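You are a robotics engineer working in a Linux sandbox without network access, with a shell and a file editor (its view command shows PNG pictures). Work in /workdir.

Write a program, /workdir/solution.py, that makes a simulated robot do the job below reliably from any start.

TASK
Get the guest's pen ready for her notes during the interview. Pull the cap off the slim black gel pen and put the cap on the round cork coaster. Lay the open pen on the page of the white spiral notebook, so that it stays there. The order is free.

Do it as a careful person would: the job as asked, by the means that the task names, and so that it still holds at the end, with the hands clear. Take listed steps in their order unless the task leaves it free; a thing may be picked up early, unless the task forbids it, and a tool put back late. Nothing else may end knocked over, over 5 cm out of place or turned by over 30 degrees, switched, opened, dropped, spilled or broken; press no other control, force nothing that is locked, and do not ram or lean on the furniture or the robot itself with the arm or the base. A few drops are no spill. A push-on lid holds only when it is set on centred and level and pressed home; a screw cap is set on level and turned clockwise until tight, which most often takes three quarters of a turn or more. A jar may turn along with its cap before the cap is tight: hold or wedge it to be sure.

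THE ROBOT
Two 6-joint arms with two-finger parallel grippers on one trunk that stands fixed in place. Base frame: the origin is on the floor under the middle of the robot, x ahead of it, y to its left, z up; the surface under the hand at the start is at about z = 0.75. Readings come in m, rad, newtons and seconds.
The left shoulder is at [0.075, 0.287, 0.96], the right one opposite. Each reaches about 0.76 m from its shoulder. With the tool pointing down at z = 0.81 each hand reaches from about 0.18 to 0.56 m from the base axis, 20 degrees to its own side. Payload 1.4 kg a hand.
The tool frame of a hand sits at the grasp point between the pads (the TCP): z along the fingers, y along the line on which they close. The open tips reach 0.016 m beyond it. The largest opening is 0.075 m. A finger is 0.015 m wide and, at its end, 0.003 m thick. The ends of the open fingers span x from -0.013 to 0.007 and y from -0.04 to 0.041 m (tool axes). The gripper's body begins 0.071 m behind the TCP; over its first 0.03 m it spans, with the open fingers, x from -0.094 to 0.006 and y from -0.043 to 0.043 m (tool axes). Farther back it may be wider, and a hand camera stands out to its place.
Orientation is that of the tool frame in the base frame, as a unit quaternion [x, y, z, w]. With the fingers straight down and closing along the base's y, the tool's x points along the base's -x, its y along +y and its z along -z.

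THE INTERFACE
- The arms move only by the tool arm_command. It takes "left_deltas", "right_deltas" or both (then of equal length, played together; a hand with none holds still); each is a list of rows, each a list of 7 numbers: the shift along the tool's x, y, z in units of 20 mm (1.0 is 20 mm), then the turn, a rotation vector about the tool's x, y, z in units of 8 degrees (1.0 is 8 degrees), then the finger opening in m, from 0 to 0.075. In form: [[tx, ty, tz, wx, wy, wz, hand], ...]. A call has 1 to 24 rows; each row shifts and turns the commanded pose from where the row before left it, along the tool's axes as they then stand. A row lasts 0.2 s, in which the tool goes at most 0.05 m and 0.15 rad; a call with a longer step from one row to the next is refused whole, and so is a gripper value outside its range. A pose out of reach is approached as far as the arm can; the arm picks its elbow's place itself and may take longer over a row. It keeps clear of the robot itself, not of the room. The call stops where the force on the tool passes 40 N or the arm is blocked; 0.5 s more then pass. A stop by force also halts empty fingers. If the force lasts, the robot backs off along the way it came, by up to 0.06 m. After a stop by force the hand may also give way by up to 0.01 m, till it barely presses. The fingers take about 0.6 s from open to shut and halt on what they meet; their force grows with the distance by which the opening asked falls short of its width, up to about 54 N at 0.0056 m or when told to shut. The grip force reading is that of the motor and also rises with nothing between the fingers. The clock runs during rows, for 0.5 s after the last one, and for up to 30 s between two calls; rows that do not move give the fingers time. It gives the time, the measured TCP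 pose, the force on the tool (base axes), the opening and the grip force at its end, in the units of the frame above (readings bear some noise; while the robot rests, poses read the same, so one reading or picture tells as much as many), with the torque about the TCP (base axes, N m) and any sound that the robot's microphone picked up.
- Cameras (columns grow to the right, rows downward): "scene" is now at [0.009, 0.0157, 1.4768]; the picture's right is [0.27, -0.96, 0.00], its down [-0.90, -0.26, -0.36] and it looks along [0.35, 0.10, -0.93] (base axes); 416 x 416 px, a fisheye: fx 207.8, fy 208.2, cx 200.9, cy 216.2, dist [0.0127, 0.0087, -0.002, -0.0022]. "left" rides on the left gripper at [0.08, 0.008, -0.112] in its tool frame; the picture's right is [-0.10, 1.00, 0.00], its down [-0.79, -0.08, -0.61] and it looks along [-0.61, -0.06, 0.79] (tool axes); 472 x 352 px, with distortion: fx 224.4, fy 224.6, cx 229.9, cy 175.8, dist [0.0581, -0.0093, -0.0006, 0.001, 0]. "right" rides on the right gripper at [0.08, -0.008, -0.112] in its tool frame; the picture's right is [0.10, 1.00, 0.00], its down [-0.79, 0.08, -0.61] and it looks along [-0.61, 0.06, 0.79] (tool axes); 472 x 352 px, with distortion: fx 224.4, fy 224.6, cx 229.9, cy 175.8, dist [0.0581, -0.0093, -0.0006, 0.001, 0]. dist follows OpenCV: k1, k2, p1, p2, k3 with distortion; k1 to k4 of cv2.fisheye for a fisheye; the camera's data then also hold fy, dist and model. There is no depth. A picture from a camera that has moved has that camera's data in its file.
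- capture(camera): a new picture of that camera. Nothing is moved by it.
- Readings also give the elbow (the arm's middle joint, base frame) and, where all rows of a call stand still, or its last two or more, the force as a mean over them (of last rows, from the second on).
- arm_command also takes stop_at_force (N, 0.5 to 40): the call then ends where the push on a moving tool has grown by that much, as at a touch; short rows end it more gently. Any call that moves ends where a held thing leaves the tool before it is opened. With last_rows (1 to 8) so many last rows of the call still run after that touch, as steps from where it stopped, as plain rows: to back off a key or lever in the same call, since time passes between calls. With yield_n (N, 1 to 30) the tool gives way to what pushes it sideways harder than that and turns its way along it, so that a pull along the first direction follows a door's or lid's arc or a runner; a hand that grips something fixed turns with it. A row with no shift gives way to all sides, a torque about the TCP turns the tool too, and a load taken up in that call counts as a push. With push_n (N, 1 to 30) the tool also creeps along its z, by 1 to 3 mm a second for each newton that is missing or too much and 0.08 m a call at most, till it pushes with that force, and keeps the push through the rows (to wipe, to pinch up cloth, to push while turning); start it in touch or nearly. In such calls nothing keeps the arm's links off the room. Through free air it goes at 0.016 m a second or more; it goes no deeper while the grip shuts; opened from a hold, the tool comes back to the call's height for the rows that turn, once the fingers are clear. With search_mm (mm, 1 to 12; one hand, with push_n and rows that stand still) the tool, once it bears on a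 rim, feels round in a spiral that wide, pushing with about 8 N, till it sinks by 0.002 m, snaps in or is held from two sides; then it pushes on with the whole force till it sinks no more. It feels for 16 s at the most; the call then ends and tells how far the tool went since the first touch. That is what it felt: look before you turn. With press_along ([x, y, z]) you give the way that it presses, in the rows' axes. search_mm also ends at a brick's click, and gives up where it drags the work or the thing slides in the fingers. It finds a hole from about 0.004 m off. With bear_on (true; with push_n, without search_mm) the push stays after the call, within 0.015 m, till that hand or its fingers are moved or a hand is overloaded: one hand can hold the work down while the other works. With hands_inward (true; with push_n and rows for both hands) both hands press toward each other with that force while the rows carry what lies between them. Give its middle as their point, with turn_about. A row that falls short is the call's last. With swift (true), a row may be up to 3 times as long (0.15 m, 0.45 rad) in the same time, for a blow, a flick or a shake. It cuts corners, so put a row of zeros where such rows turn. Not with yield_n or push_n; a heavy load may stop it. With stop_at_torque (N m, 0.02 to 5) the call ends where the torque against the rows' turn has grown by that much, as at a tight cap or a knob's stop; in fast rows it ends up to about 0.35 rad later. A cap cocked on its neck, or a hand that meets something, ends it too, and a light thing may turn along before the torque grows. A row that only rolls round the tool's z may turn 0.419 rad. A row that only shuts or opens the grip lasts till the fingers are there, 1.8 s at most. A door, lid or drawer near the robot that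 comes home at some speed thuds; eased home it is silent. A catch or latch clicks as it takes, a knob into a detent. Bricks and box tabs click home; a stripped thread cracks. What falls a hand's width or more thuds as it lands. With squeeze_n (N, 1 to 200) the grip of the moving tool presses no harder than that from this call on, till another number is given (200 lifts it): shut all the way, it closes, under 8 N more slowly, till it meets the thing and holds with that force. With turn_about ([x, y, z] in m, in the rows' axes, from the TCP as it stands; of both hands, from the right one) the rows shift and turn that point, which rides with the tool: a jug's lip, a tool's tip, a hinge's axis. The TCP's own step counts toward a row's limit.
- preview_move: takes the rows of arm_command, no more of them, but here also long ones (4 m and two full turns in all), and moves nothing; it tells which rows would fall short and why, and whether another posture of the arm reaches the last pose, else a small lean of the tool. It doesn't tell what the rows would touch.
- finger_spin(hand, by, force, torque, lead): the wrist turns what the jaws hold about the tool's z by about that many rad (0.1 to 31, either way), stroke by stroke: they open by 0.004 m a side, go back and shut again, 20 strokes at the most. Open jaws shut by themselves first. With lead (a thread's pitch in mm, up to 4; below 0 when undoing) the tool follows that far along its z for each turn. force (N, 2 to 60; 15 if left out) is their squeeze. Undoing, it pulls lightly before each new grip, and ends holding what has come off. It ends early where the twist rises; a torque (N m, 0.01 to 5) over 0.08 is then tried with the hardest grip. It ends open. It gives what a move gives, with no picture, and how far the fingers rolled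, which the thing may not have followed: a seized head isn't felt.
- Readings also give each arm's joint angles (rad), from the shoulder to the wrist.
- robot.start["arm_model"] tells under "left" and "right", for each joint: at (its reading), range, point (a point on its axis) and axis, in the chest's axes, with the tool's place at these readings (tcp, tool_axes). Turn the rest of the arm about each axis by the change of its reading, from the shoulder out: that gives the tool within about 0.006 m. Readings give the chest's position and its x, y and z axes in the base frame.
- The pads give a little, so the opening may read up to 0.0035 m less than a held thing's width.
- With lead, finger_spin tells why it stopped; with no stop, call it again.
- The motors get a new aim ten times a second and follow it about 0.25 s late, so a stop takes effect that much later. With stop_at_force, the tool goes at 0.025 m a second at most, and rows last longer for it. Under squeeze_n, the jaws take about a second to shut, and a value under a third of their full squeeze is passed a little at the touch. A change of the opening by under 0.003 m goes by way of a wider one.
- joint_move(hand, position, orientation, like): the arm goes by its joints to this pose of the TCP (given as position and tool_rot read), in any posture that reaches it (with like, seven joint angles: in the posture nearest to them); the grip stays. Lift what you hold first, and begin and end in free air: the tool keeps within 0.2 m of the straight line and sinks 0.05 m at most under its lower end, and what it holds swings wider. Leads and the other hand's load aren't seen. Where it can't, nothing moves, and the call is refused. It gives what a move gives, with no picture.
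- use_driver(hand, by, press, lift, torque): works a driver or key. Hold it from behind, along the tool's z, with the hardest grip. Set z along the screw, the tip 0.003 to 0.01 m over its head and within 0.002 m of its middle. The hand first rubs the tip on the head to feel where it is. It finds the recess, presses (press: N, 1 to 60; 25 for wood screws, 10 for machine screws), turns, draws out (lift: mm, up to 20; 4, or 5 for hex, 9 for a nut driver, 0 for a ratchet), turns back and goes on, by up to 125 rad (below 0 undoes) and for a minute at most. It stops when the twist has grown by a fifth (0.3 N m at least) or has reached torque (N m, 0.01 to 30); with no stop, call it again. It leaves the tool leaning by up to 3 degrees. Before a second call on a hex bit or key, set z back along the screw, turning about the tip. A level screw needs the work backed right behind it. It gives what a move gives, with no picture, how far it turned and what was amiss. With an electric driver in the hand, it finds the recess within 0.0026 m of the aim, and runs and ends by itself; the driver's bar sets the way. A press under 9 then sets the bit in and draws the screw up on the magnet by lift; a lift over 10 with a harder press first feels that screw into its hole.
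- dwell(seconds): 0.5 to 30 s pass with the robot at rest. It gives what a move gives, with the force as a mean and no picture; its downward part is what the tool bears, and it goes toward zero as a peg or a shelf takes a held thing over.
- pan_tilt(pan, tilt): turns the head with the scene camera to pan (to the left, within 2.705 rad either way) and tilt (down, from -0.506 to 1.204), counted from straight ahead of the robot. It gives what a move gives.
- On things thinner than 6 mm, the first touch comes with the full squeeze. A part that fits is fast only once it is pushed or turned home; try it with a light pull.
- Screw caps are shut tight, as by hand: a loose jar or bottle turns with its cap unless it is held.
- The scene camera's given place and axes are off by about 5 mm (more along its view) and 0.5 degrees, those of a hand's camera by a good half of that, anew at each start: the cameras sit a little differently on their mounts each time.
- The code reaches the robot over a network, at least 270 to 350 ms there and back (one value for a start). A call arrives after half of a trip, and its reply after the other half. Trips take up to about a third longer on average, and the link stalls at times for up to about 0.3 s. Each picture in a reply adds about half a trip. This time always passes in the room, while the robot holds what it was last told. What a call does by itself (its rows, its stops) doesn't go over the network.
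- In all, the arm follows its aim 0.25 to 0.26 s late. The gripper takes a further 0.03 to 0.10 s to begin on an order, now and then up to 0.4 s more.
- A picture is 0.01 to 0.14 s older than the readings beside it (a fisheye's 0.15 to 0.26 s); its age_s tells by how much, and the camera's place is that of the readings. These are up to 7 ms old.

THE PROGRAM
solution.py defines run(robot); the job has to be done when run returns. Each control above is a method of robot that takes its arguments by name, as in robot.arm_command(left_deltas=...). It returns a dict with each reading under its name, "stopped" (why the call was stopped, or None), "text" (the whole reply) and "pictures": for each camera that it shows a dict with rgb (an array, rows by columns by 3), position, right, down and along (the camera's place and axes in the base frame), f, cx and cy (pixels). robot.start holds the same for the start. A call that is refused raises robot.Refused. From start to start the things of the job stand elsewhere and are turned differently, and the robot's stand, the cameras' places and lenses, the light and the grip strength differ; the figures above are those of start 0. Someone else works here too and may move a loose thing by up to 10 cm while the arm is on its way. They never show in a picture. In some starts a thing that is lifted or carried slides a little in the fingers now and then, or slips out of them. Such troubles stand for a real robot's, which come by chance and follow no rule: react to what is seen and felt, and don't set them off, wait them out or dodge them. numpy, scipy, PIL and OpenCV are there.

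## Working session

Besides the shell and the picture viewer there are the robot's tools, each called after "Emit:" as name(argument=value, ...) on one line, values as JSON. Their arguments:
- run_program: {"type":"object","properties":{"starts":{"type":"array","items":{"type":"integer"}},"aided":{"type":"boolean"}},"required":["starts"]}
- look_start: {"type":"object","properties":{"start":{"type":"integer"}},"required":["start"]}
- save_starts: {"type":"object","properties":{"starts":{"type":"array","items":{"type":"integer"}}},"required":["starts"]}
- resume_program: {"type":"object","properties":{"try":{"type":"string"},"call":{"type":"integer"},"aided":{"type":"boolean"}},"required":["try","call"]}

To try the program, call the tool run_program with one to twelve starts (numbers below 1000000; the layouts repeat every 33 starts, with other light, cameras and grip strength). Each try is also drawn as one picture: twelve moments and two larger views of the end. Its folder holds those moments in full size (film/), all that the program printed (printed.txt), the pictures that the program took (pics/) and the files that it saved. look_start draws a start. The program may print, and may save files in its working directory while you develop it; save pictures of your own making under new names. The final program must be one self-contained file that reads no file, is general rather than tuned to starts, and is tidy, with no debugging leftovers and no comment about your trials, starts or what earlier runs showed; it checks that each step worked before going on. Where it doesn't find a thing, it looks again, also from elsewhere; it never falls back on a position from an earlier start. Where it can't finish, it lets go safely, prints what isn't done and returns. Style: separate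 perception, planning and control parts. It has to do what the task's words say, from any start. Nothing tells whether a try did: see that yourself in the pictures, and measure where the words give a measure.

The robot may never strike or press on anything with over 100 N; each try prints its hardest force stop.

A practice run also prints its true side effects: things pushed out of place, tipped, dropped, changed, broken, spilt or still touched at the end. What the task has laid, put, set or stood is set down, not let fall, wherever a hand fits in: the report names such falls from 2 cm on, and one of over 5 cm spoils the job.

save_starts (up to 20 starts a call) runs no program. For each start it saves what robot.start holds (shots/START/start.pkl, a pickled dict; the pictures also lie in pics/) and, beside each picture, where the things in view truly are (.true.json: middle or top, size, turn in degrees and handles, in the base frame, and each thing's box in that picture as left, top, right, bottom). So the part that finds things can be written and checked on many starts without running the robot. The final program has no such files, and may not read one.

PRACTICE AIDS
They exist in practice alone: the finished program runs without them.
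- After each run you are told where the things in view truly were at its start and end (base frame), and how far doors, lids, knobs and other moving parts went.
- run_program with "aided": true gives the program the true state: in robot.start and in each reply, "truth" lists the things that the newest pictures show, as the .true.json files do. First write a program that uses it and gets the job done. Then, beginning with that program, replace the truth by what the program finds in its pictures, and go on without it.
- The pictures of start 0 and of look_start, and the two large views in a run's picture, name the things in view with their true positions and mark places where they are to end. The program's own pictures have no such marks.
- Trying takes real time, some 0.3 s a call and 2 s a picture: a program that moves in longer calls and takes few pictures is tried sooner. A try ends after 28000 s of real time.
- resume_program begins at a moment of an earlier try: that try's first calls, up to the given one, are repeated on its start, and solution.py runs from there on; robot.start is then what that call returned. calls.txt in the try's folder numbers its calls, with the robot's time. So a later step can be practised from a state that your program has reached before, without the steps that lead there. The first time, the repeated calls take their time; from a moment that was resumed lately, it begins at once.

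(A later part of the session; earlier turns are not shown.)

View /workdir/end037.png

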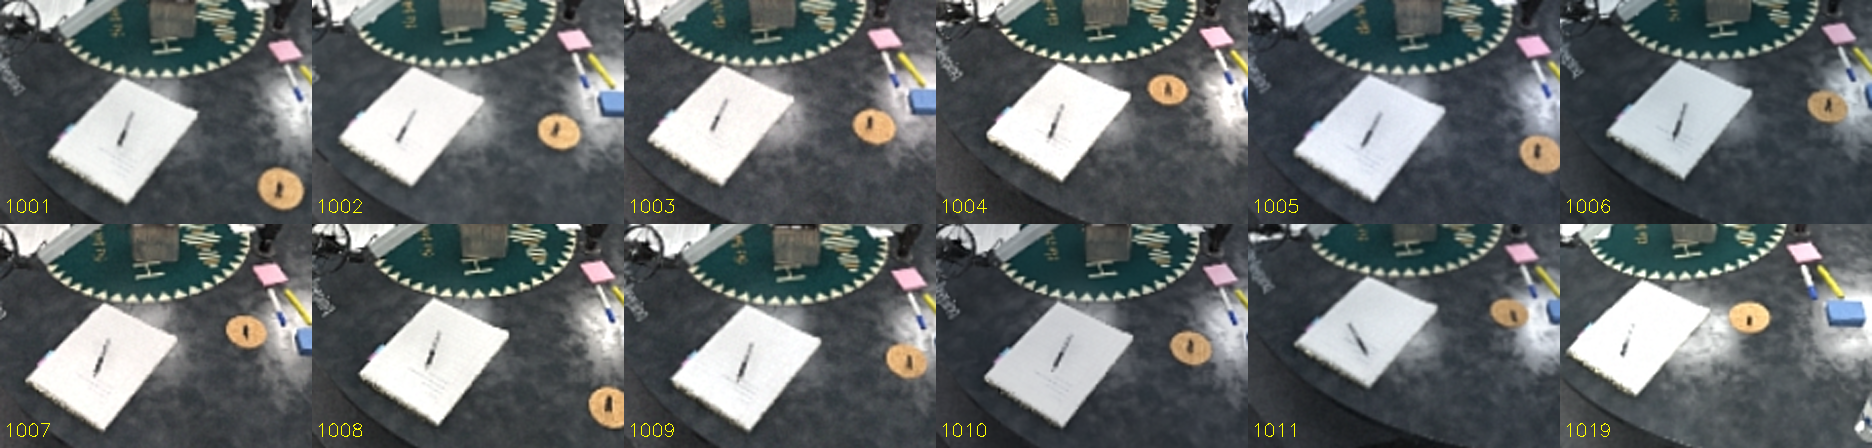

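View /workdir/slip1008.png

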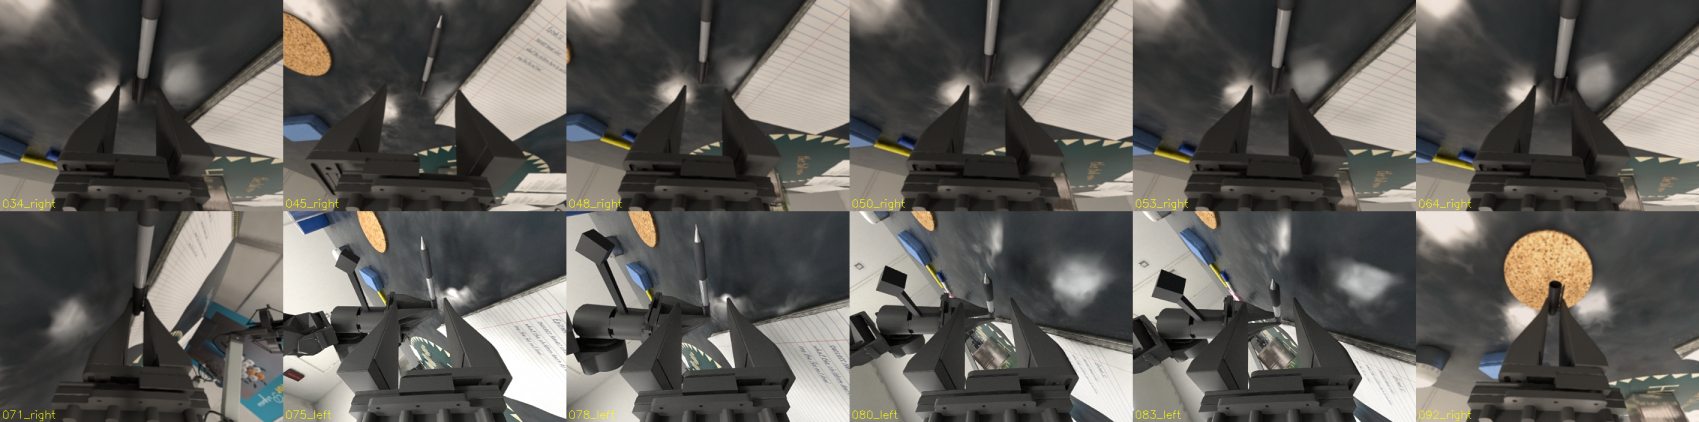

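View /workdir/slip1009.png

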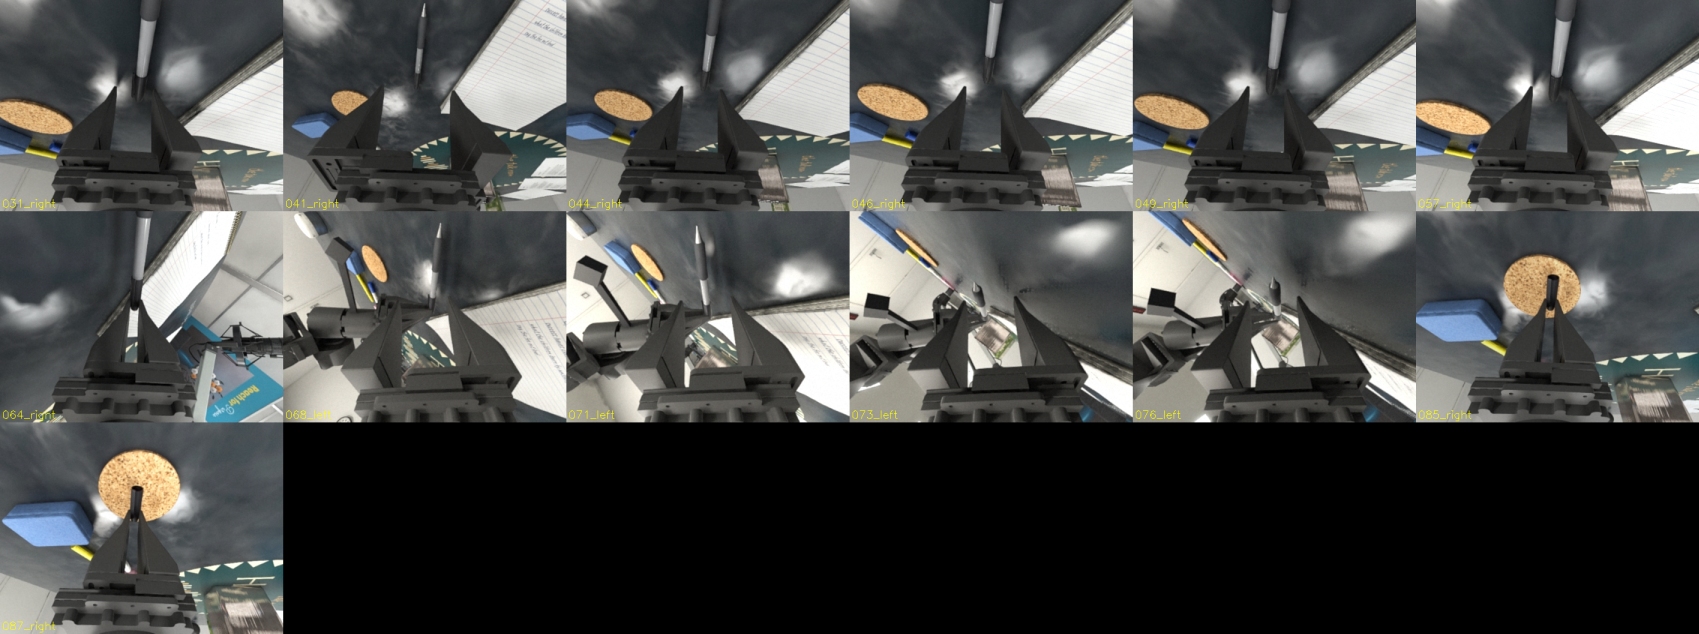

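View /workdir/slip1019.png

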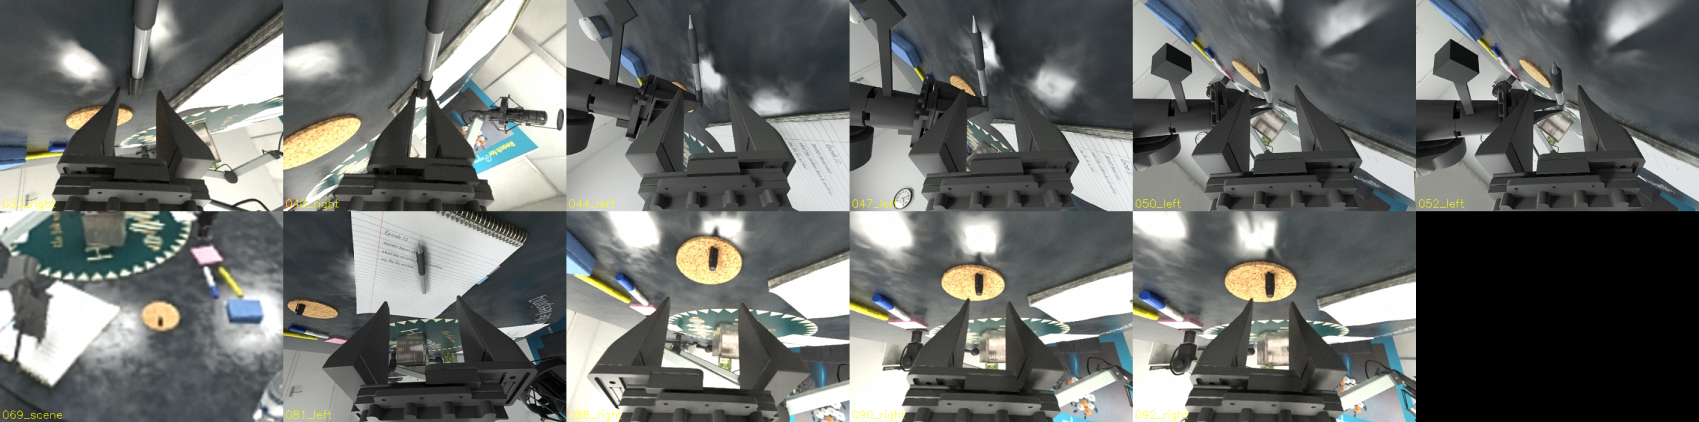

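Emit:
run_program(starts=[1012,1013,1014,1015,1016,1017,1018,1020,1021,1022,1023,1024])

```text
start 1012: the program ran to its end; ended at 217 s after 101 calls; force stops 0; side effects: none; picture: runs/038_start1012/film.png
truly, at the start (base frame, m): gel pen middle [0.52, -0.139, 0.755], turned -120.0 degrees; coaster middle [0.519, -0.319, 0.753], turned 40.0 degrees; spiral notebook middle [0.651, 0.027, 0.761], turned 45.0 degrees; lid middle [0.29, -0.43, 0.96], turned 20.0 degrees; water bottle middle [0.29, -0.43, 0.856], turned 20.0 degrees; pen cap middle [0.582, -0.176, 0.756], turned -120.0 degrees; tall glass middle [0.36, -0.53, 0.825], turned 0.0 degrees; sponge middle [0.6, -0.49, 0.766]
truly, at the end (base frame, m): gel pen middle [0.619, 0.04, 0.768], turned 65.0 degrees; coaster middle [0.523, -0.313, 0.753], turned 41.0 degrees; spiral notebook middle [0.651, 0.027, 0.761], turned 45.0 degrees; lid middle [0.29, -0.43, 0.96], turned 20.0 degrees; water bottle middle [0.29, -0.43, 0.856], turned 20.0 degrees; tall glass middle [0.36, -0.53, 0.825], turned 0.0 degrees; mug middle [0.37, -0.69, 0.797], turned -160.0 degrees; dial middle [0.52, -0.62, 0.798], turned to 0.0 degrees (shut 0.0, open 355.0); kitchen timer middle [0.52, -0.62, 0.767], turned 10.0 degrees; pen cap middle [0.529, -0.321, 0.761], turned 74.0 degrees; sponge middle [0.6, -0.49, 0.766]
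truly, parts that move: dial turns from 0 (shut) to 355 (open) degrees: 0 at the start, 0 to 0 on the way, 0 at the end; guest boom forearm turns from 0 (shut) to 45 (open) degrees: -0 at the start, -0 to -0 on the way, -0 at the end; guest boom arm turns from 0 (shut) to 45 (open) degrees: -0 at the start, -0 to -0 on the way, -0 at the end; guest shock mount turns from 0 (shut) to 20 (open) degrees: -0 at the start, -0 to -0 on the way, -0 at the end; guest microphone clamp slides from -2 (shut) to 3 (open) mm: -0 at the start, -0 to -0 on the way, -0 at the end; guest pop screen turns from 0 (shut) to 150 (open) degrees: -0 at the start, -0 to -0 on the way, -0 at the end
Setback: the right hand lost its hold.
Done.

start 1013: the program ran to its end; ended at 184 s after 81 calls; force stops 0; side effects: none; picture: runs/038_start1013/film.png
truly, at the start (base frame, m): gel pen middle [0.52, -0.139, 0.755], turned -120.0 degrees; coaster middle [0.527, -0.284, 0.753], turned 126.0 degrees; spiral notebook middle [0.651, 0.027, 0.761], turned 45.0 degrees; water bottle middle [0.29, -0.43, 0.856], turned 20.0 degrees; pen cap middle [0.582, -0.176, 0.756], turned -120.0 degrees; tall glass middle [0.36, -0.53, 0.825], turned 0.0 degrees; sponge middle [0.6, -0.49, 0.766]
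truly, at the end (base frame, m): gel pen middle [0.628, 0.036, 0.768], turned -118.0 degrees; coaster middle [0.527, -0.284, 0.753], turned 126.0 degrees; spiral notebook middle [0.651, 0.027, 0.761], turned 45.0 degrees; lid middle [0.29, -0.43, 0.96], turned 20.0 degrees; water bottle middle [0.29, -0.43, 0.856], turned 20.0 degrees; tall glass middle [0.36, -0.53, 0.825], turned 0.0 degrees; mug middle [0.37, -0.69, 0.797], turned -160.0 degrees; dial middle [0.52, -0.62, 0.798], turned to 0.0 degrees (shut 0.0, open 355.0); kitchen timer middle [0.52, -0.62, 0.767], turned 10.0 degrees; sponge middle [0.6, -0.49, 0.766]; pen cap middle [0.538, -0.285, 0.762], turned -110.0 degrees
truly, parts that move: dial turns from 0 (shut) to 355 (open) degrees: 0 at the start, 0 to 0 on the way, 0 at the end; guest boom forearm turns from 0 (shut) to 45 (open) degrees: -0 at the start, -0 to -0 on the way, -0 at the end; guest boom arm turns from 0 (shut) to 45 (open) degrees: -0 at the start, -0 to -0 on the way, -0 at the end; guest shock mount turns from 0 (shut) to 20 (open) degrees: -0 at the start, -0 to -0 on the way, -0 at the end; guest microphone clamp slides from -2 (shut) to 3 (open) mm: -0 at the start, -0 to -0 on the way, -0 at the end; guest pop screen turns from 0 (shut) to 150 (open) degrees: -0 at the start, -0 to -0 on the way, -0 at the end
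Done.

start 1014: the program ran to its end; ended at 193 s after 84 calls; force stops 0; side effects: none; picture: runs/038_start1014/film.png
truly, at the start (base frame, m): gel pen middle [0.52, -0.189, 0.755], turned -120.0 degrees; coaster middle [0.635, -0.353, 0.753], turned 84.0 degrees; spiral notebook middle [0.651, -0.023, 0.761], turned 45.0 degrees; lid middle [0.29, -0.48, 0.96], turned 20.0 degrees; water bottle middle [0.29, -0.48, 0.856], turned 20.0 degrees; pen cap middle [0.582, -0.226, 0.756], turned -120.0 degrees; tall glass middle [0.36, -0.58, 0.825], turned 0.0 degrees
truly, at the end (base frame, m): gel pen middle [0.615, -0.006, 0.768], turned -121.0 degrees; coaster middle [0.638, -0.353, 0.753], turned 84.0 degrees; spiral notebook middle [0.651, -0.023, 0.761], turned 45.0 degrees; lid middle [0.29, -0.48, 0.96], turned 20.0 degrees; water bottle middle [0.29, -0.48, 0.856], turned 20.0 degrees; tall glass middle [0.36, -0.58, 0.825], turned 0.0 degrees; mug middle [0.37, -0.74, 0.797], turned -160.0 degrees; dial middle [0.52, -0.67, 0.798], turned to 0.0 degrees (shut 0.0, open 355.0); kitchen timer middle [0.52, -0.67, 0.767], turned 10.0 degrees; sponge middle [0.6, -0.54, 0.766]
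truly, parts that move: dial turns from 0 (shut) to 355 (open) degrees: 0 at the start, 0 to 0 on the way, 0 at the end; guest boom forearm turns from 0 (shut) to 45 (open) degrees: -0 at the start, -0 to -0 on the way, -0 at the end; guest boom arm turns from 0 (shut) to 45 (open) degrees: -0 at the start, -0 to -0 on the way, -0 at the end; guest shock mount turns from 0 (shut) to 20 (open) degrees: -0 at the start, -0 to -0 on the way, -0 at the end; guest microphone clamp slides from -2 (shut) to 3 (open) mm: -0 at the start, -0 to -0 on the way, -0 at the end; guest pop screen turns from 0 (shut) to 150 (open) degrees: -0 at the start, -0 to -0 on the way, -0 at the end
Done.

start 1015: the program ran to its end; ended at 192 s after 85 calls; force stops 0; side effects: none; picture: runs/038_start1015/film.png
truly, at the start (base frame, m): gel pen middle [0.52, -0.139, 0.755], turned -120.0 degrees; coaster middle [0.487, -0.265, 0.753], turned 82.0 degrees; spiral notebook middle [0.651, 0.027, 0.761], turned 45.0 degrees; lid middle [0.29, -0.43, 0.96], turned 20.0 degrees; water bottle middle [0.29, -0.43, 0.856], turned 20.0 degrees; pen cap middle [0.582, -0.176, 0.756], turned -120.0 degrees; tall glass middle [0.36, -0.53, 0.825], turned 0.0 degrees
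truly, at the end (base frame, m): gel pen middle [0.63, 0.01, 0.768], turned -118.0 degrees; coaster middle [0.489, -0.265, 0.753], turned 82.0 degrees; spiral notebook middle [0.651, 0.027, 0.761], turned 45.0 degrees; lid middle [0.29, -0.43, 0.96], turned 20.0 degrees; water bottle middle [0.29, -0.43, 0.856], turned 20.0 degrees; tall glass middle [0.36, -0.53, 0.825], turned 0.0 degrees; mug middle [0.37, -0.69, 0.797], turned -160.0 degrees; dial middle [0.52, -0.62, 0.798], turned to 0.0 degrees (shut 0.0, open 355.0); kitchen timer middle [0.52, -0.62, 0.767], turned 10.0 degrees; pen cap middle [0.486, -0.273, 0.762], turned -115.0 degrees; sponge middle [0.6, -0.49, 0.766]
truly, parts that move: dial turns from 0 (shut) to 355 (open) degrees: 0 at the start, 0 to 0 on the way, 0 at the end; guest boom forearm turns from 0 (shut) to 45 (open) degrees: -0 at the start, -0 to -0 on the way, -0 at the end; guest boom arm turns from 0 (shut) to 45 (open) degrees: -0 at the start, -0 to -0 on the way, -0 at the end; guest shock mount turns from 0 (shut) to 20 (open) degrees: -0 at the start, -0 to -0 on the way, -0 at the end; guest microphone clamp slides from -2 (shut) to 3 (open) mm: -0 at the start, -0 to -0 on the way, -0 at the end; guest pop screen turns from 0 (shut) to 150 (open) degrees: -0 at the start, -0 to -0 on the way, -0 at the end
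Done.

start 1016: the program ran to its end; ended at 181 s after 82 calls; force stops 0; side effects: none; picture: runs/038_start1016/film.png
truly, at the start (base frame, m): gel pen middle [0.52, -0.089, 0.755], turned -120.0 degrees; coaster middle [0.689, -0.241, 0.753], turned 20.0 degrees; spiral notebook middle [0.651, 0.077, 0.761], turned 45.0 degrees; lid middle [0.29, -0.38, 0.96], turned 20.0 degrees; water bottle middle [0.29, -0.38, 0.856], turned 20.0 degrees; tall glass middle [0.36, -0.48, 0.825], turned 0.0 degrees; mug middle [0.37, -0.64, 0.797], turned -160.0 degrees; dial middle [0.52, -0.57, 0.798], turned to 0.0 degrees (shut 0.0, open 355.0); kitchen timer middle [0.52, -0.57, 0.767], turned 10.0 degrees; pen cap middle [0.582, -0.126, 0.756], turned -120.0 degrees; sponge middle [0.6, -0.44, 0.766]; guest pop screen middle [0.766, 0.331, 1.06], turned to -0.0 degrees (shut 0.0, open 150.0)
truly, at the end (base frame, m): gel pen middle [0.638, 0.085, 0.768], turned -116.0 degrees; coaster middle [0.691, -0.243, 0.753], turned 20.0 degrees; spiral notebook middle [0.651, 0.077, 0.761], turned 45.0 degrees; lid middle [0.29, -0.38, 0.96], turned 20.0 degrees; water bottle middle [0.29, -0.38, 0.856], turned 20.0 degrees; tall glass middle [0.36, -0.48, 0.825], turned 0.0 degrees; mug middle [0.37, -0.64, 0.797], turned -160.0 degrees; dial middle [0.52, -0.57, 0.798], turned to 0.0 degrees (shut 0.0, open 355.0); kitchen timer middle [0.52, -0.57, 0.767], turned 10.0 degrees; sponge middle [0.6, -0.44, 0.766]
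truly, parts that move: dial turns from 0 (shut) to 355 (open) degrees: 0 at the start, 0 to 0 on the way, 0 at the end; guest pop screen turns from 0 (shut) to 150 (open) degrees: -0 at the start, -0 to -0 on the way, -0 at the end; guest boom forearm turns from 0 (shut) to 45 (open) degrees: -0 at the start, -0 to -0 on the way, -0 at the end; guest boom arm turns from 0 (shut) to 45 (open) degrees: -0 at the start, -0 to -0 on the way, -0 at the end; guest shock mount turns from 0 (shut) to 20 (open) degrees: -0 at the start, -0 to -0 on the way, -0 at the end; guest microphone clamp slides from -2 (shut) to 3 (open) mm: -0 at the start, -0 to -0 on the way, -0 at the end; guest boom swivel turns from 0 (shut) to 40 (open) degrees: -0 at the start, -0 to -0 on the way, -0 at the end
Done.

start 1017: the program ran to its end; ended at 192 s after 82 calls; force stops 0; side effects: none; picture: runs/038_start1017/film.png
truly, at the start (base frame, m): gel pen middle [0.52, -0.089, 0.755], turned -120.0 degrees; coaster middle [0.556, -0.237, 0.753], turned -169.0 degrees; spiral notebook middle [0.651, 0.077, 0.761], turned 45.0 degrees; lid middle [0.29, -0.38, 0.96], turned 20.0 degrees; water bottle middle [0.29, -0.38, 0.856], turned 20.0 degrees; pen cap middle [0.582, -0.126, 0.756], turned -120.0 degrees; tall glass middle [0.36, -0.48, 0.825], turned 0.0 degrees
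truly, at the end (base frame, m): gel pen middle [0.643, 0.079, 0.768], turned -114.0 degrees; coaster middle [0.558, -0.237, 0.753], turned -169.0 degrees; spiral notebook middle [0.651, 0.077, 0.761], turned 45.0 degrees; lid middle [0.29, -0.38, 0.96], turned 20.0 degrees; water bottle middle [0.29, -0.38, 0.856], turned 20.0 degrees; tall glass middle [0.36, -0.48, 0.825], turned 0.0 degrees; mug middle [0.37, -0.64, 0.797], turned -160.0 degrees; dial middle [0.52, -0.57, 0.798], turned to 0.0 degrees (shut 0.0, open 355.0); kitchen timer middle [0.52, -0.57, 0.767], turned 10.0 degrees; sponge middle [0.6, -0.44, 0.766]; pen cap middle [0.554, -0.24, 0.761], turned -113.0 degrees
truly, parts that move: dial turns from 0 (shut) to 355 (open) degrees: 0 at the start, 0 to 0 on the way, 0 at the end; guest boom forearm turns from 0 (shut) to 45 (open) degrees: -0 at the start, -0 to -0 on the way, -0 at the end; guest boom arm turns from 0 (shut) to 45 (open) degrees: -0 at the start, -0 to -0 on the way, -0 at the end; guest shock mount turns from 0 (shut) to 20 (open) degrees: -0 at the start, -0 to -0 on the way, -0 at the end; guest microphone clamp slides from -2 (shut) to 3 (open) mm: -0 at the start, -0 to -0 on the way, -0 at the end; guest pop screen turns from 0 (shut) to 150 (open) degrees: -0 at the start, -0 to -0 on the way, -0 at the end
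Done.

start 1018: the program ran to its end; ended at 183 s after 83 calls; force stops 0; side effects: none; picture: runs/038_start1018/film.png
truly, at the start (base frame, m): gel pen middle [0.47, -0.189, 0.755], turned -120.0 degrees; coaster middle [0.577, -0.383, 0.753], turned -12.0 degrees; spiral notebook middle [0.601, -0.023, 0.761], turned 45.0 degrees; lid middle [0.24, -0.48, 0.96], turned 20.0 degrees; water bottle middle [0.24, -0.48, 0.856], turned 20.0 degrees; tall glass middle [0.31, -0.58, 0.825], turned 0.0 degrees; mug middle [0.32, -0.74, 0.797], turned -160.0 degrees; dial middle [0.47, -0.67, 0.798], turned to 0.0 degrees (shut 0.0, open 355.0); kitchen timer middle [0.47, -0.67, 0.767], turned 10.0 degrees; sponge middle [0.55, -0.54, 0.766]
truly, at the end (base frame, m): gel pen middle [0.596, -0.012, 0.768], turned -117.0 degrees; coaster middle [0.576, -0.383, 0.753], turned -12.0 degrees; spiral notebook middle [0.601, -0.023, 0.761], turned 45.0 degrees; lid middle [0.24, -0.48, 0.96], turned 20.0 degrees; water bottle middle [0.24, -0.48, 0.856], turned 20.0 degrees; tall glass middle [0.31, -0.58, 0.825], turned 0.0 degrees; mug middle [0.32, -0.74, 0.797], turned -160.0 degrees; dial middle [0.47, -0.67, 0.798], turned to 0.0 degrees (shut 0.0, open 355.0); kitchen timer middle [0.47, -0.67, 0.767], turned 10.0 degrees; sponge middle [0.55, -0.54, 0.766]; pen cap middle [0.577, -0.38, 0.762], turned -117.0 degrees; highlighter cap middle [0.634, -0.554, 0.759], turned 98.0 degrees; marker pen cap middle [0.643, -0.485, 0.759], turned 85.0 degrees
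truly, parts that move: dial turns from 0 (shut) to 355 (open) degrees: 0 at the start, 0 to 0 on the way, 0 at the end; guest boom forearm turns from 0 (shut) to 45 (open) degrees: -0 at the start, -0 to -0 on the way, -0 at the end; guest boom arm turns from 0 (shut) to 45 (open) degrees: -0 at the start, -0 to -0 on the way, -0 at the end; guest shock mount turns from 0 (shut) to 20 (open) degrees: -0 at the start, -0 to -0 on the way, -0 at the end; guest microphone clamp slides from -2 (shut) to 3 (open) mm: -0 at the start, -0 to -0 on the way, -0 at the end; guest pop screen turns from 0 (shut) to 150 (open) degrees: -0 at the start, -0 to -0 on the way, -0 at the end
Done.

start 1020: the program ran to its end; ended at 186 s after 83 calls; force stops 0; side effects: none; picture: runs/038_start1020/film.png
truly, at the start (base frame, m): gel pen middle [0.52, -0.089, 0.755], turned -120.0 degrees; coaster middle [0.671, -0.245, 0.753], turned 58.0 degrees; spiral notebook middle [0.651, 0.077, 0.761], turned 45.0 degrees; lid middle [0.29, -0.38, 0.96], turned 20.0 degrees; water bottle middle [0.29, -0.38, 0.856], turned 20.0 degrees; pen cap middle [0.582, -0.126, 0.756], turned -120.0 degrees; tall glass middle [0.36, -0.48, 0.825], turned 0.0 degrees; sponge middle [0.6, -0.44, 0.766]; marker pen cap middle [0.693, -0.385, 0.759], turned 85.0 degrees; dial middle [0.52, -0.57, 0.798], turned to 0.0 degrees (shut 0.0, open 355.0)
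truly, at the end (base frame, m): gel pen middle [0.634, 0.079, 0.768], turned -115.0 degrees; coaster middle [0.667, -0.251, 0.753], turned 58.0 degrees; spiral notebook middle [0.651, 0.077, 0.761], turned 45.0 degrees; lid middle [0.29, -0.38, 0.96], turned 20.0 degrees; water bottle middle [0.29, -0.38, 0.856], turned 20.0 degrees; tall glass middle [0.36, -0.48, 0.825], turned 0.0 degrees; mug middle [0.37, -0.64, 0.797], turned -160.0 degrees; dial middle [0.52, -0.57, 0.798], turned to 0.0 degrees (shut 0.0, open 355.0); kitchen timer middle [0.52, -0.57, 0.767], turned 10.0 degrees; sponge middle [0.6, -0.44, 0.766]
truly, parts that move: dial turns from 0 (shut) to 355 (open) degrees: 0 at the start, 0 to 0 on the way, 0 at the end; guest pop screen turns from 0 (shut) to 150 (open) degrees: -0 at the start, -0 to -0 on the way, -0 at the end; guest boom forearm turns from 0 (shut) to 45 (open) degrees: -0 at the start, -0 to -0 on the way, -0 at the end; guest boom arm turns from 0 (shut) to 45 (open) degrees: -0 at the start, -0 to -0 on the way, -0 at the end; guest shock mount turns from 0 (shut) to 20 (open) degrees: -0 at the start, -0 to -0 on the way, -0 at the end; guest microphone clamp slides from -2 (shut) to 3 (open) mm: -0 at the start, -0 to -0 on the way, -0 at the end
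Done.

start 1021: the program ran to its end; ended at 186 s after 84 calls; force stops 0; side effects: none; picture: runs/038_start1021/film.png
truly, at the start (base frame, m): gel pen middle [0.47, -0.139, 0.755], turned -120.0 degrees; coaster middle [0.571, -0.275, 0.753], turned -77.0 degrees; spiral notebook middle [0.601, 0.027, 0.761], turned 45.0 degrees; lid middle [0.24, -0.43, 0.96], turned 20.0 degrees; water bottle middle [0.24, -0.43, 0.856], turned 20.0 degrees; pen cap middle [0.532, -0.176, 0.756], turned -120.0 degrees; tall glass middle [0.31, -0.53, 0.825], turned 0.0 degrees; sponge middle [0.55, -0.49, 0.766]; marker pen cap middle [0.643, -0.435, 0.759], turned 85.0 degrees
truly, at the end (base frame, m): gel pen middle [0.607, 0.018, 0.768], turned -114.0 degrees; coaster middle [0.57, -0.275, 0.753], turned -77.0 degrees; spiral notebook middle [0.601, 0.027, 0.761], turned 45.0 degrees; lid middle [0.24, -0.43, 0.96], turned 20.0 degrees; water bottle middle [0.24, -0.43, 0.856], turned 20.0 degrees; tall glass middle [0.31, -0.53, 0.825], turned 0.0 degrees; mug middle [0.32, -0.69, 0.797], turned -160.0 degrees; dial middle [0.47, -0.62, 0.798], turned to 0.0 degrees (shut 0.0, open 355.0); kitchen timer middle [0.47, -0.62, 0.767], turned 10.0 degrees; sponge middle [0.55, -0.49, 0.766]; highlighter cap middle [0.634, -0.504, 0.759], turned 98.0 degrees; marker pen cap middle [0.643, -0.435, 0.759], turned 85.0 degrees; pen cap middle [0.582, -0.285, 0.762], turned -113.0 degrees
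truly, parts that move: dial turns from 0 (shut) to 355 (open) degrees: 0 at the start, 0 to 0 on the way, 0 at the end; guest boom forearm turns from 0 (shut) to 45 (open) degrees: -0 at the start, -0 to -0 on the way, -0 at the end; guest boom arm turns from 0 (shut) to 45 (open) degrees: -0 at the start, -0 to -0 on the way, -0 at the end; guest shock mount turns from 0 (shut) to 20 (open) degrees: -0 at the start, -0 to -0 on the way, -0 at the end; guest microphone clamp slides from -2 (shut) to 3 (open) mm: -0 at the start, -0 to -0 on the way, -0 at the end; guest pop screen turns from 0 (shut) to 150 (open) degrees: -0 at the start, -0 to -0 on the way, -0 at the end
Done.

start 1022: the program ran to its end; ended at 192 s after 85 calls; force stops 0; side effects: none; picture: runs/038_start1022/film.png
truly, at the start (base frame, m): gel pen middle [0.52, -0.189, 0.755], turned -120.0 degrees; coaster middle [0.649, -0.373, 0.753], turned -177.0 degrees; spiral notebook middle [0.651, -0.023, 0.761], turned 45.0 degrees; pen cap middle [0.582, -0.226, 0.756], turned -120.0 degrees; water bottle middle [0.29, -0.48, 0.856], turned 20.0 degrees; tall glass middle [0.36, -0.58, 0.825], turned 0.0 degrees
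truly, at the end (base frame, m): gel pen middle [0.629, -0.007, 0.768], turned -116.0 degrees; coaster middle [0.646, -0.375, 0.753], turned -177.0 degrees; spiral notebook middle [0.651, -0.023, 0.761], turned 45.0 degrees; lid middle [0.29, -0.48, 0.96], turned 20.0 degrees; water bottle middle [0.29, -0.48, 0.856], turned 20.0 degrees; tall glass middle [0.36, -0.58, 0.825], turned 0.0 degrees; mug middle [0.37, -0.74, 0.797], turned -160.0 degrees; dial middle [0.52, -0.67, 0.798], turned to 0.0 degrees (shut 0.0, open 355.0); kitchen timer middle [0.52, -0.67, 0.767], turned 10.0 degrees; sponge middle [0.6, -0.54, 0.766]
truly, parts that move: dial turns from 0 (shut) to 355 (open) degrees: 0 at the start, 0 to 0 on the way, 0 at the end; guest boom forearm turns from 0 (shut) to 45 (open) degrees: -0 at the start, -0 to -0 on the way, -0 at the end; guest boom arm turns from 0 (shut) to 45 (open) degrees: -0 at the start, -0 to -0 on the way, -0 at the end; guest shock mount turns from 0 (shut) to 20 (open) degrees: -0 at the start, -0 to -0 on the way, -0 at the end; guest microphone clamp slides from -2 (shut) to 3 (open) mm: -0 at the start, -0 to -0 on the way, -0 at the end; guest pop screen turns from 0 (shut) to 150 (open) degrees: -0 at the start, -0 to -0 on the way, -0 at the end
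Done.

start 1023: the program ran to its end; ended at 192 s after 85 calls; force stops 0; side effects: none; picture: runs/038_start1023/film.png
truly, at the start (base frame, m): gel pen middle [0.52, -0.089, 0.755], turned -120.0 degrees; coaster middle [0.545, -0.235, 0.753], turned 139.0 degrees; spiral notebook middle [0.651, 0.077, 0.761], turned 45.0 degrees; lid middle [0.29, -0.38, 0.96], turned 20.0 degrees; water bottle middle [0.29, -0.38, 0.856], turned 20.0 degrees; tall glass middle [0.36, -0.48, 0.825], turned 0.0 degrees; mug middle [0.37, -0.64, 0.797], turned -160.0 degrees; dial middle [0.52, -0.57, 0.798], turned to 0.0 degrees (shut 0.0, open 355.0); kitchen timer middle [0.52, -0.57, 0.767], turned 10.0 degrees; pen cap middle [0.582, -0.126, 0.756], turned -120.0 degrees; sponge middle [0.6, -0.44, 0.766]
truly, at the end (base frame, m): gel pen middle [0.639, 0.067, 0.768], turned -116.0 degrees; coaster middle [0.545, -0.235, 0.753], turned 138.0 degrees; spiral notebook middle [0.651, 0.077, 0.761], turned 45.0 degrees; lid middle [0.29, -0.38, 0.96], turned 20.0 degrees; water bottle middle [0.29, -0.38, 0.856], turned 20.0 degrees; tall glass middle [0.36, -0.48, 0.825], turned 0.0 degrees; mug middle [0.37, -0.64, 0.797], turned -160.0 degrees; dial middle [0.52, -0.57, 0.798], turned to 0.0 degrees (shut 0.0, open 355.0); kitchen timer middle [0.52, -0.57, 0.767], turned 10.0 degrees; sponge middle [0.6, -0.44, 0.766]
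truly, parts that move: dial turns from 0 (shut) to 355 (open) degrees: 0 at the start, 0 to 0 on the way, 0 at the end; guest boom forearm turns from 0 (shut) to 45 (open) degrees: -0 at the start, -0 to -0 on the way, -0 at the end; guest boom arm turns from 0 (shut) to 45 (open) degrees: -0 at the start, -0 to -0 on the way, -0 at the end; guest shock mount turns from 0 (shut) to 20 (open) degrees: -0 at the start, -0 to -0 on the way, -0 at the end; guest microphone clamp slides from -2 (shut) to 3 (open) mm: -0 at the start, -0 to -0 on the way, -0 at the end; guest pop screen turns from 0 (shut) to 150 (open) degrees: -0 at the start, -0 to -0 on the way, -0 at the end
Done.

start 1024: the program ran to its end; ended at 176 s after 80 calls; force stops 0; side effects: none; picture: runs/038_start1024/film.png
truly, at the start (base frame, m): gel pen middle [0.47, -0.089, 0.755], turned -120.0 degrees; coaster middle [0.613, -0.278, 0.753], turned 98.0 degrees; spiral notebook middle [0.601, 0.077, 0.761], turned 45.0 degrees; lid middle [0.24, -0.38, 0.96], turned 19.0 degrees; water bottle middle [0.24, -0.38, 0.856], turned 19.0 degrees; pen cap middle [0.532, -0.126, 0.756], turned -120.0 degrees; tall glass middle [0.31, -0.48, 0.825], turned 0.0 degrees
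truly, at the end (base frame, m): gel pen middle [0.592, 0.088, 0.768], turned -114.0 degrees; coaster middle [0.611, -0.28, 0.753], turned 99.0 degrees; spiral notebook middle [0.601, 0.077, 0.761], turned 45.0 degrees; lid middle [0.24, -0.38, 0.96], turned 19.0 degrees; tall glass middle [0.31, -0.48, 0.825], turned 0.0 degrees; water bottle middle [0.24, -0.38, 0.856], turned 19.0 degrees; mug middle [0.32, -0.64, 0.797], turned -160.0 degrees; dial middle [0.47, -0.57, 0.798], turned to 0.0 degrees (shut 0.0, open 355.0); kitchen timer middle [0.47, -0.57, 0.767], turned 10.0 degrees; sponge middle [0.55, -0.44, 0.766]; highlighter cap middle [0.634, -0.454, 0.759], turned 98.0 degrees
truly, parts that move: dial turns from 0 (shut) to 355 (open) degrees: 0 at the start, 0 to 0 on the way, 0 at the end; guest boom forearm turns from 0 (shut) to 45 (open) degrees: -0 at the start, -0 to -0 on the way, -0 at the end; guest boom arm turns from 0 (shut) to 45 (open) degrees: -0 at the start, -0 to -0 on the way, -0 at the end; guest shock mount turns from 0 (shut) to 20 (open) degrees: -0 at the start, -0 to -0 on the way, -0 at the end; guest microphone clamp slides from -2 (shut) to 3 (open) mm: -0 at the start, -0 to -0 on the way, -0 at the end; guest pop screen turns from 0 (shut) to 150 (open) degrees: -0 at the start, -0 to -0 on the way, -0 at the end
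Done.
```

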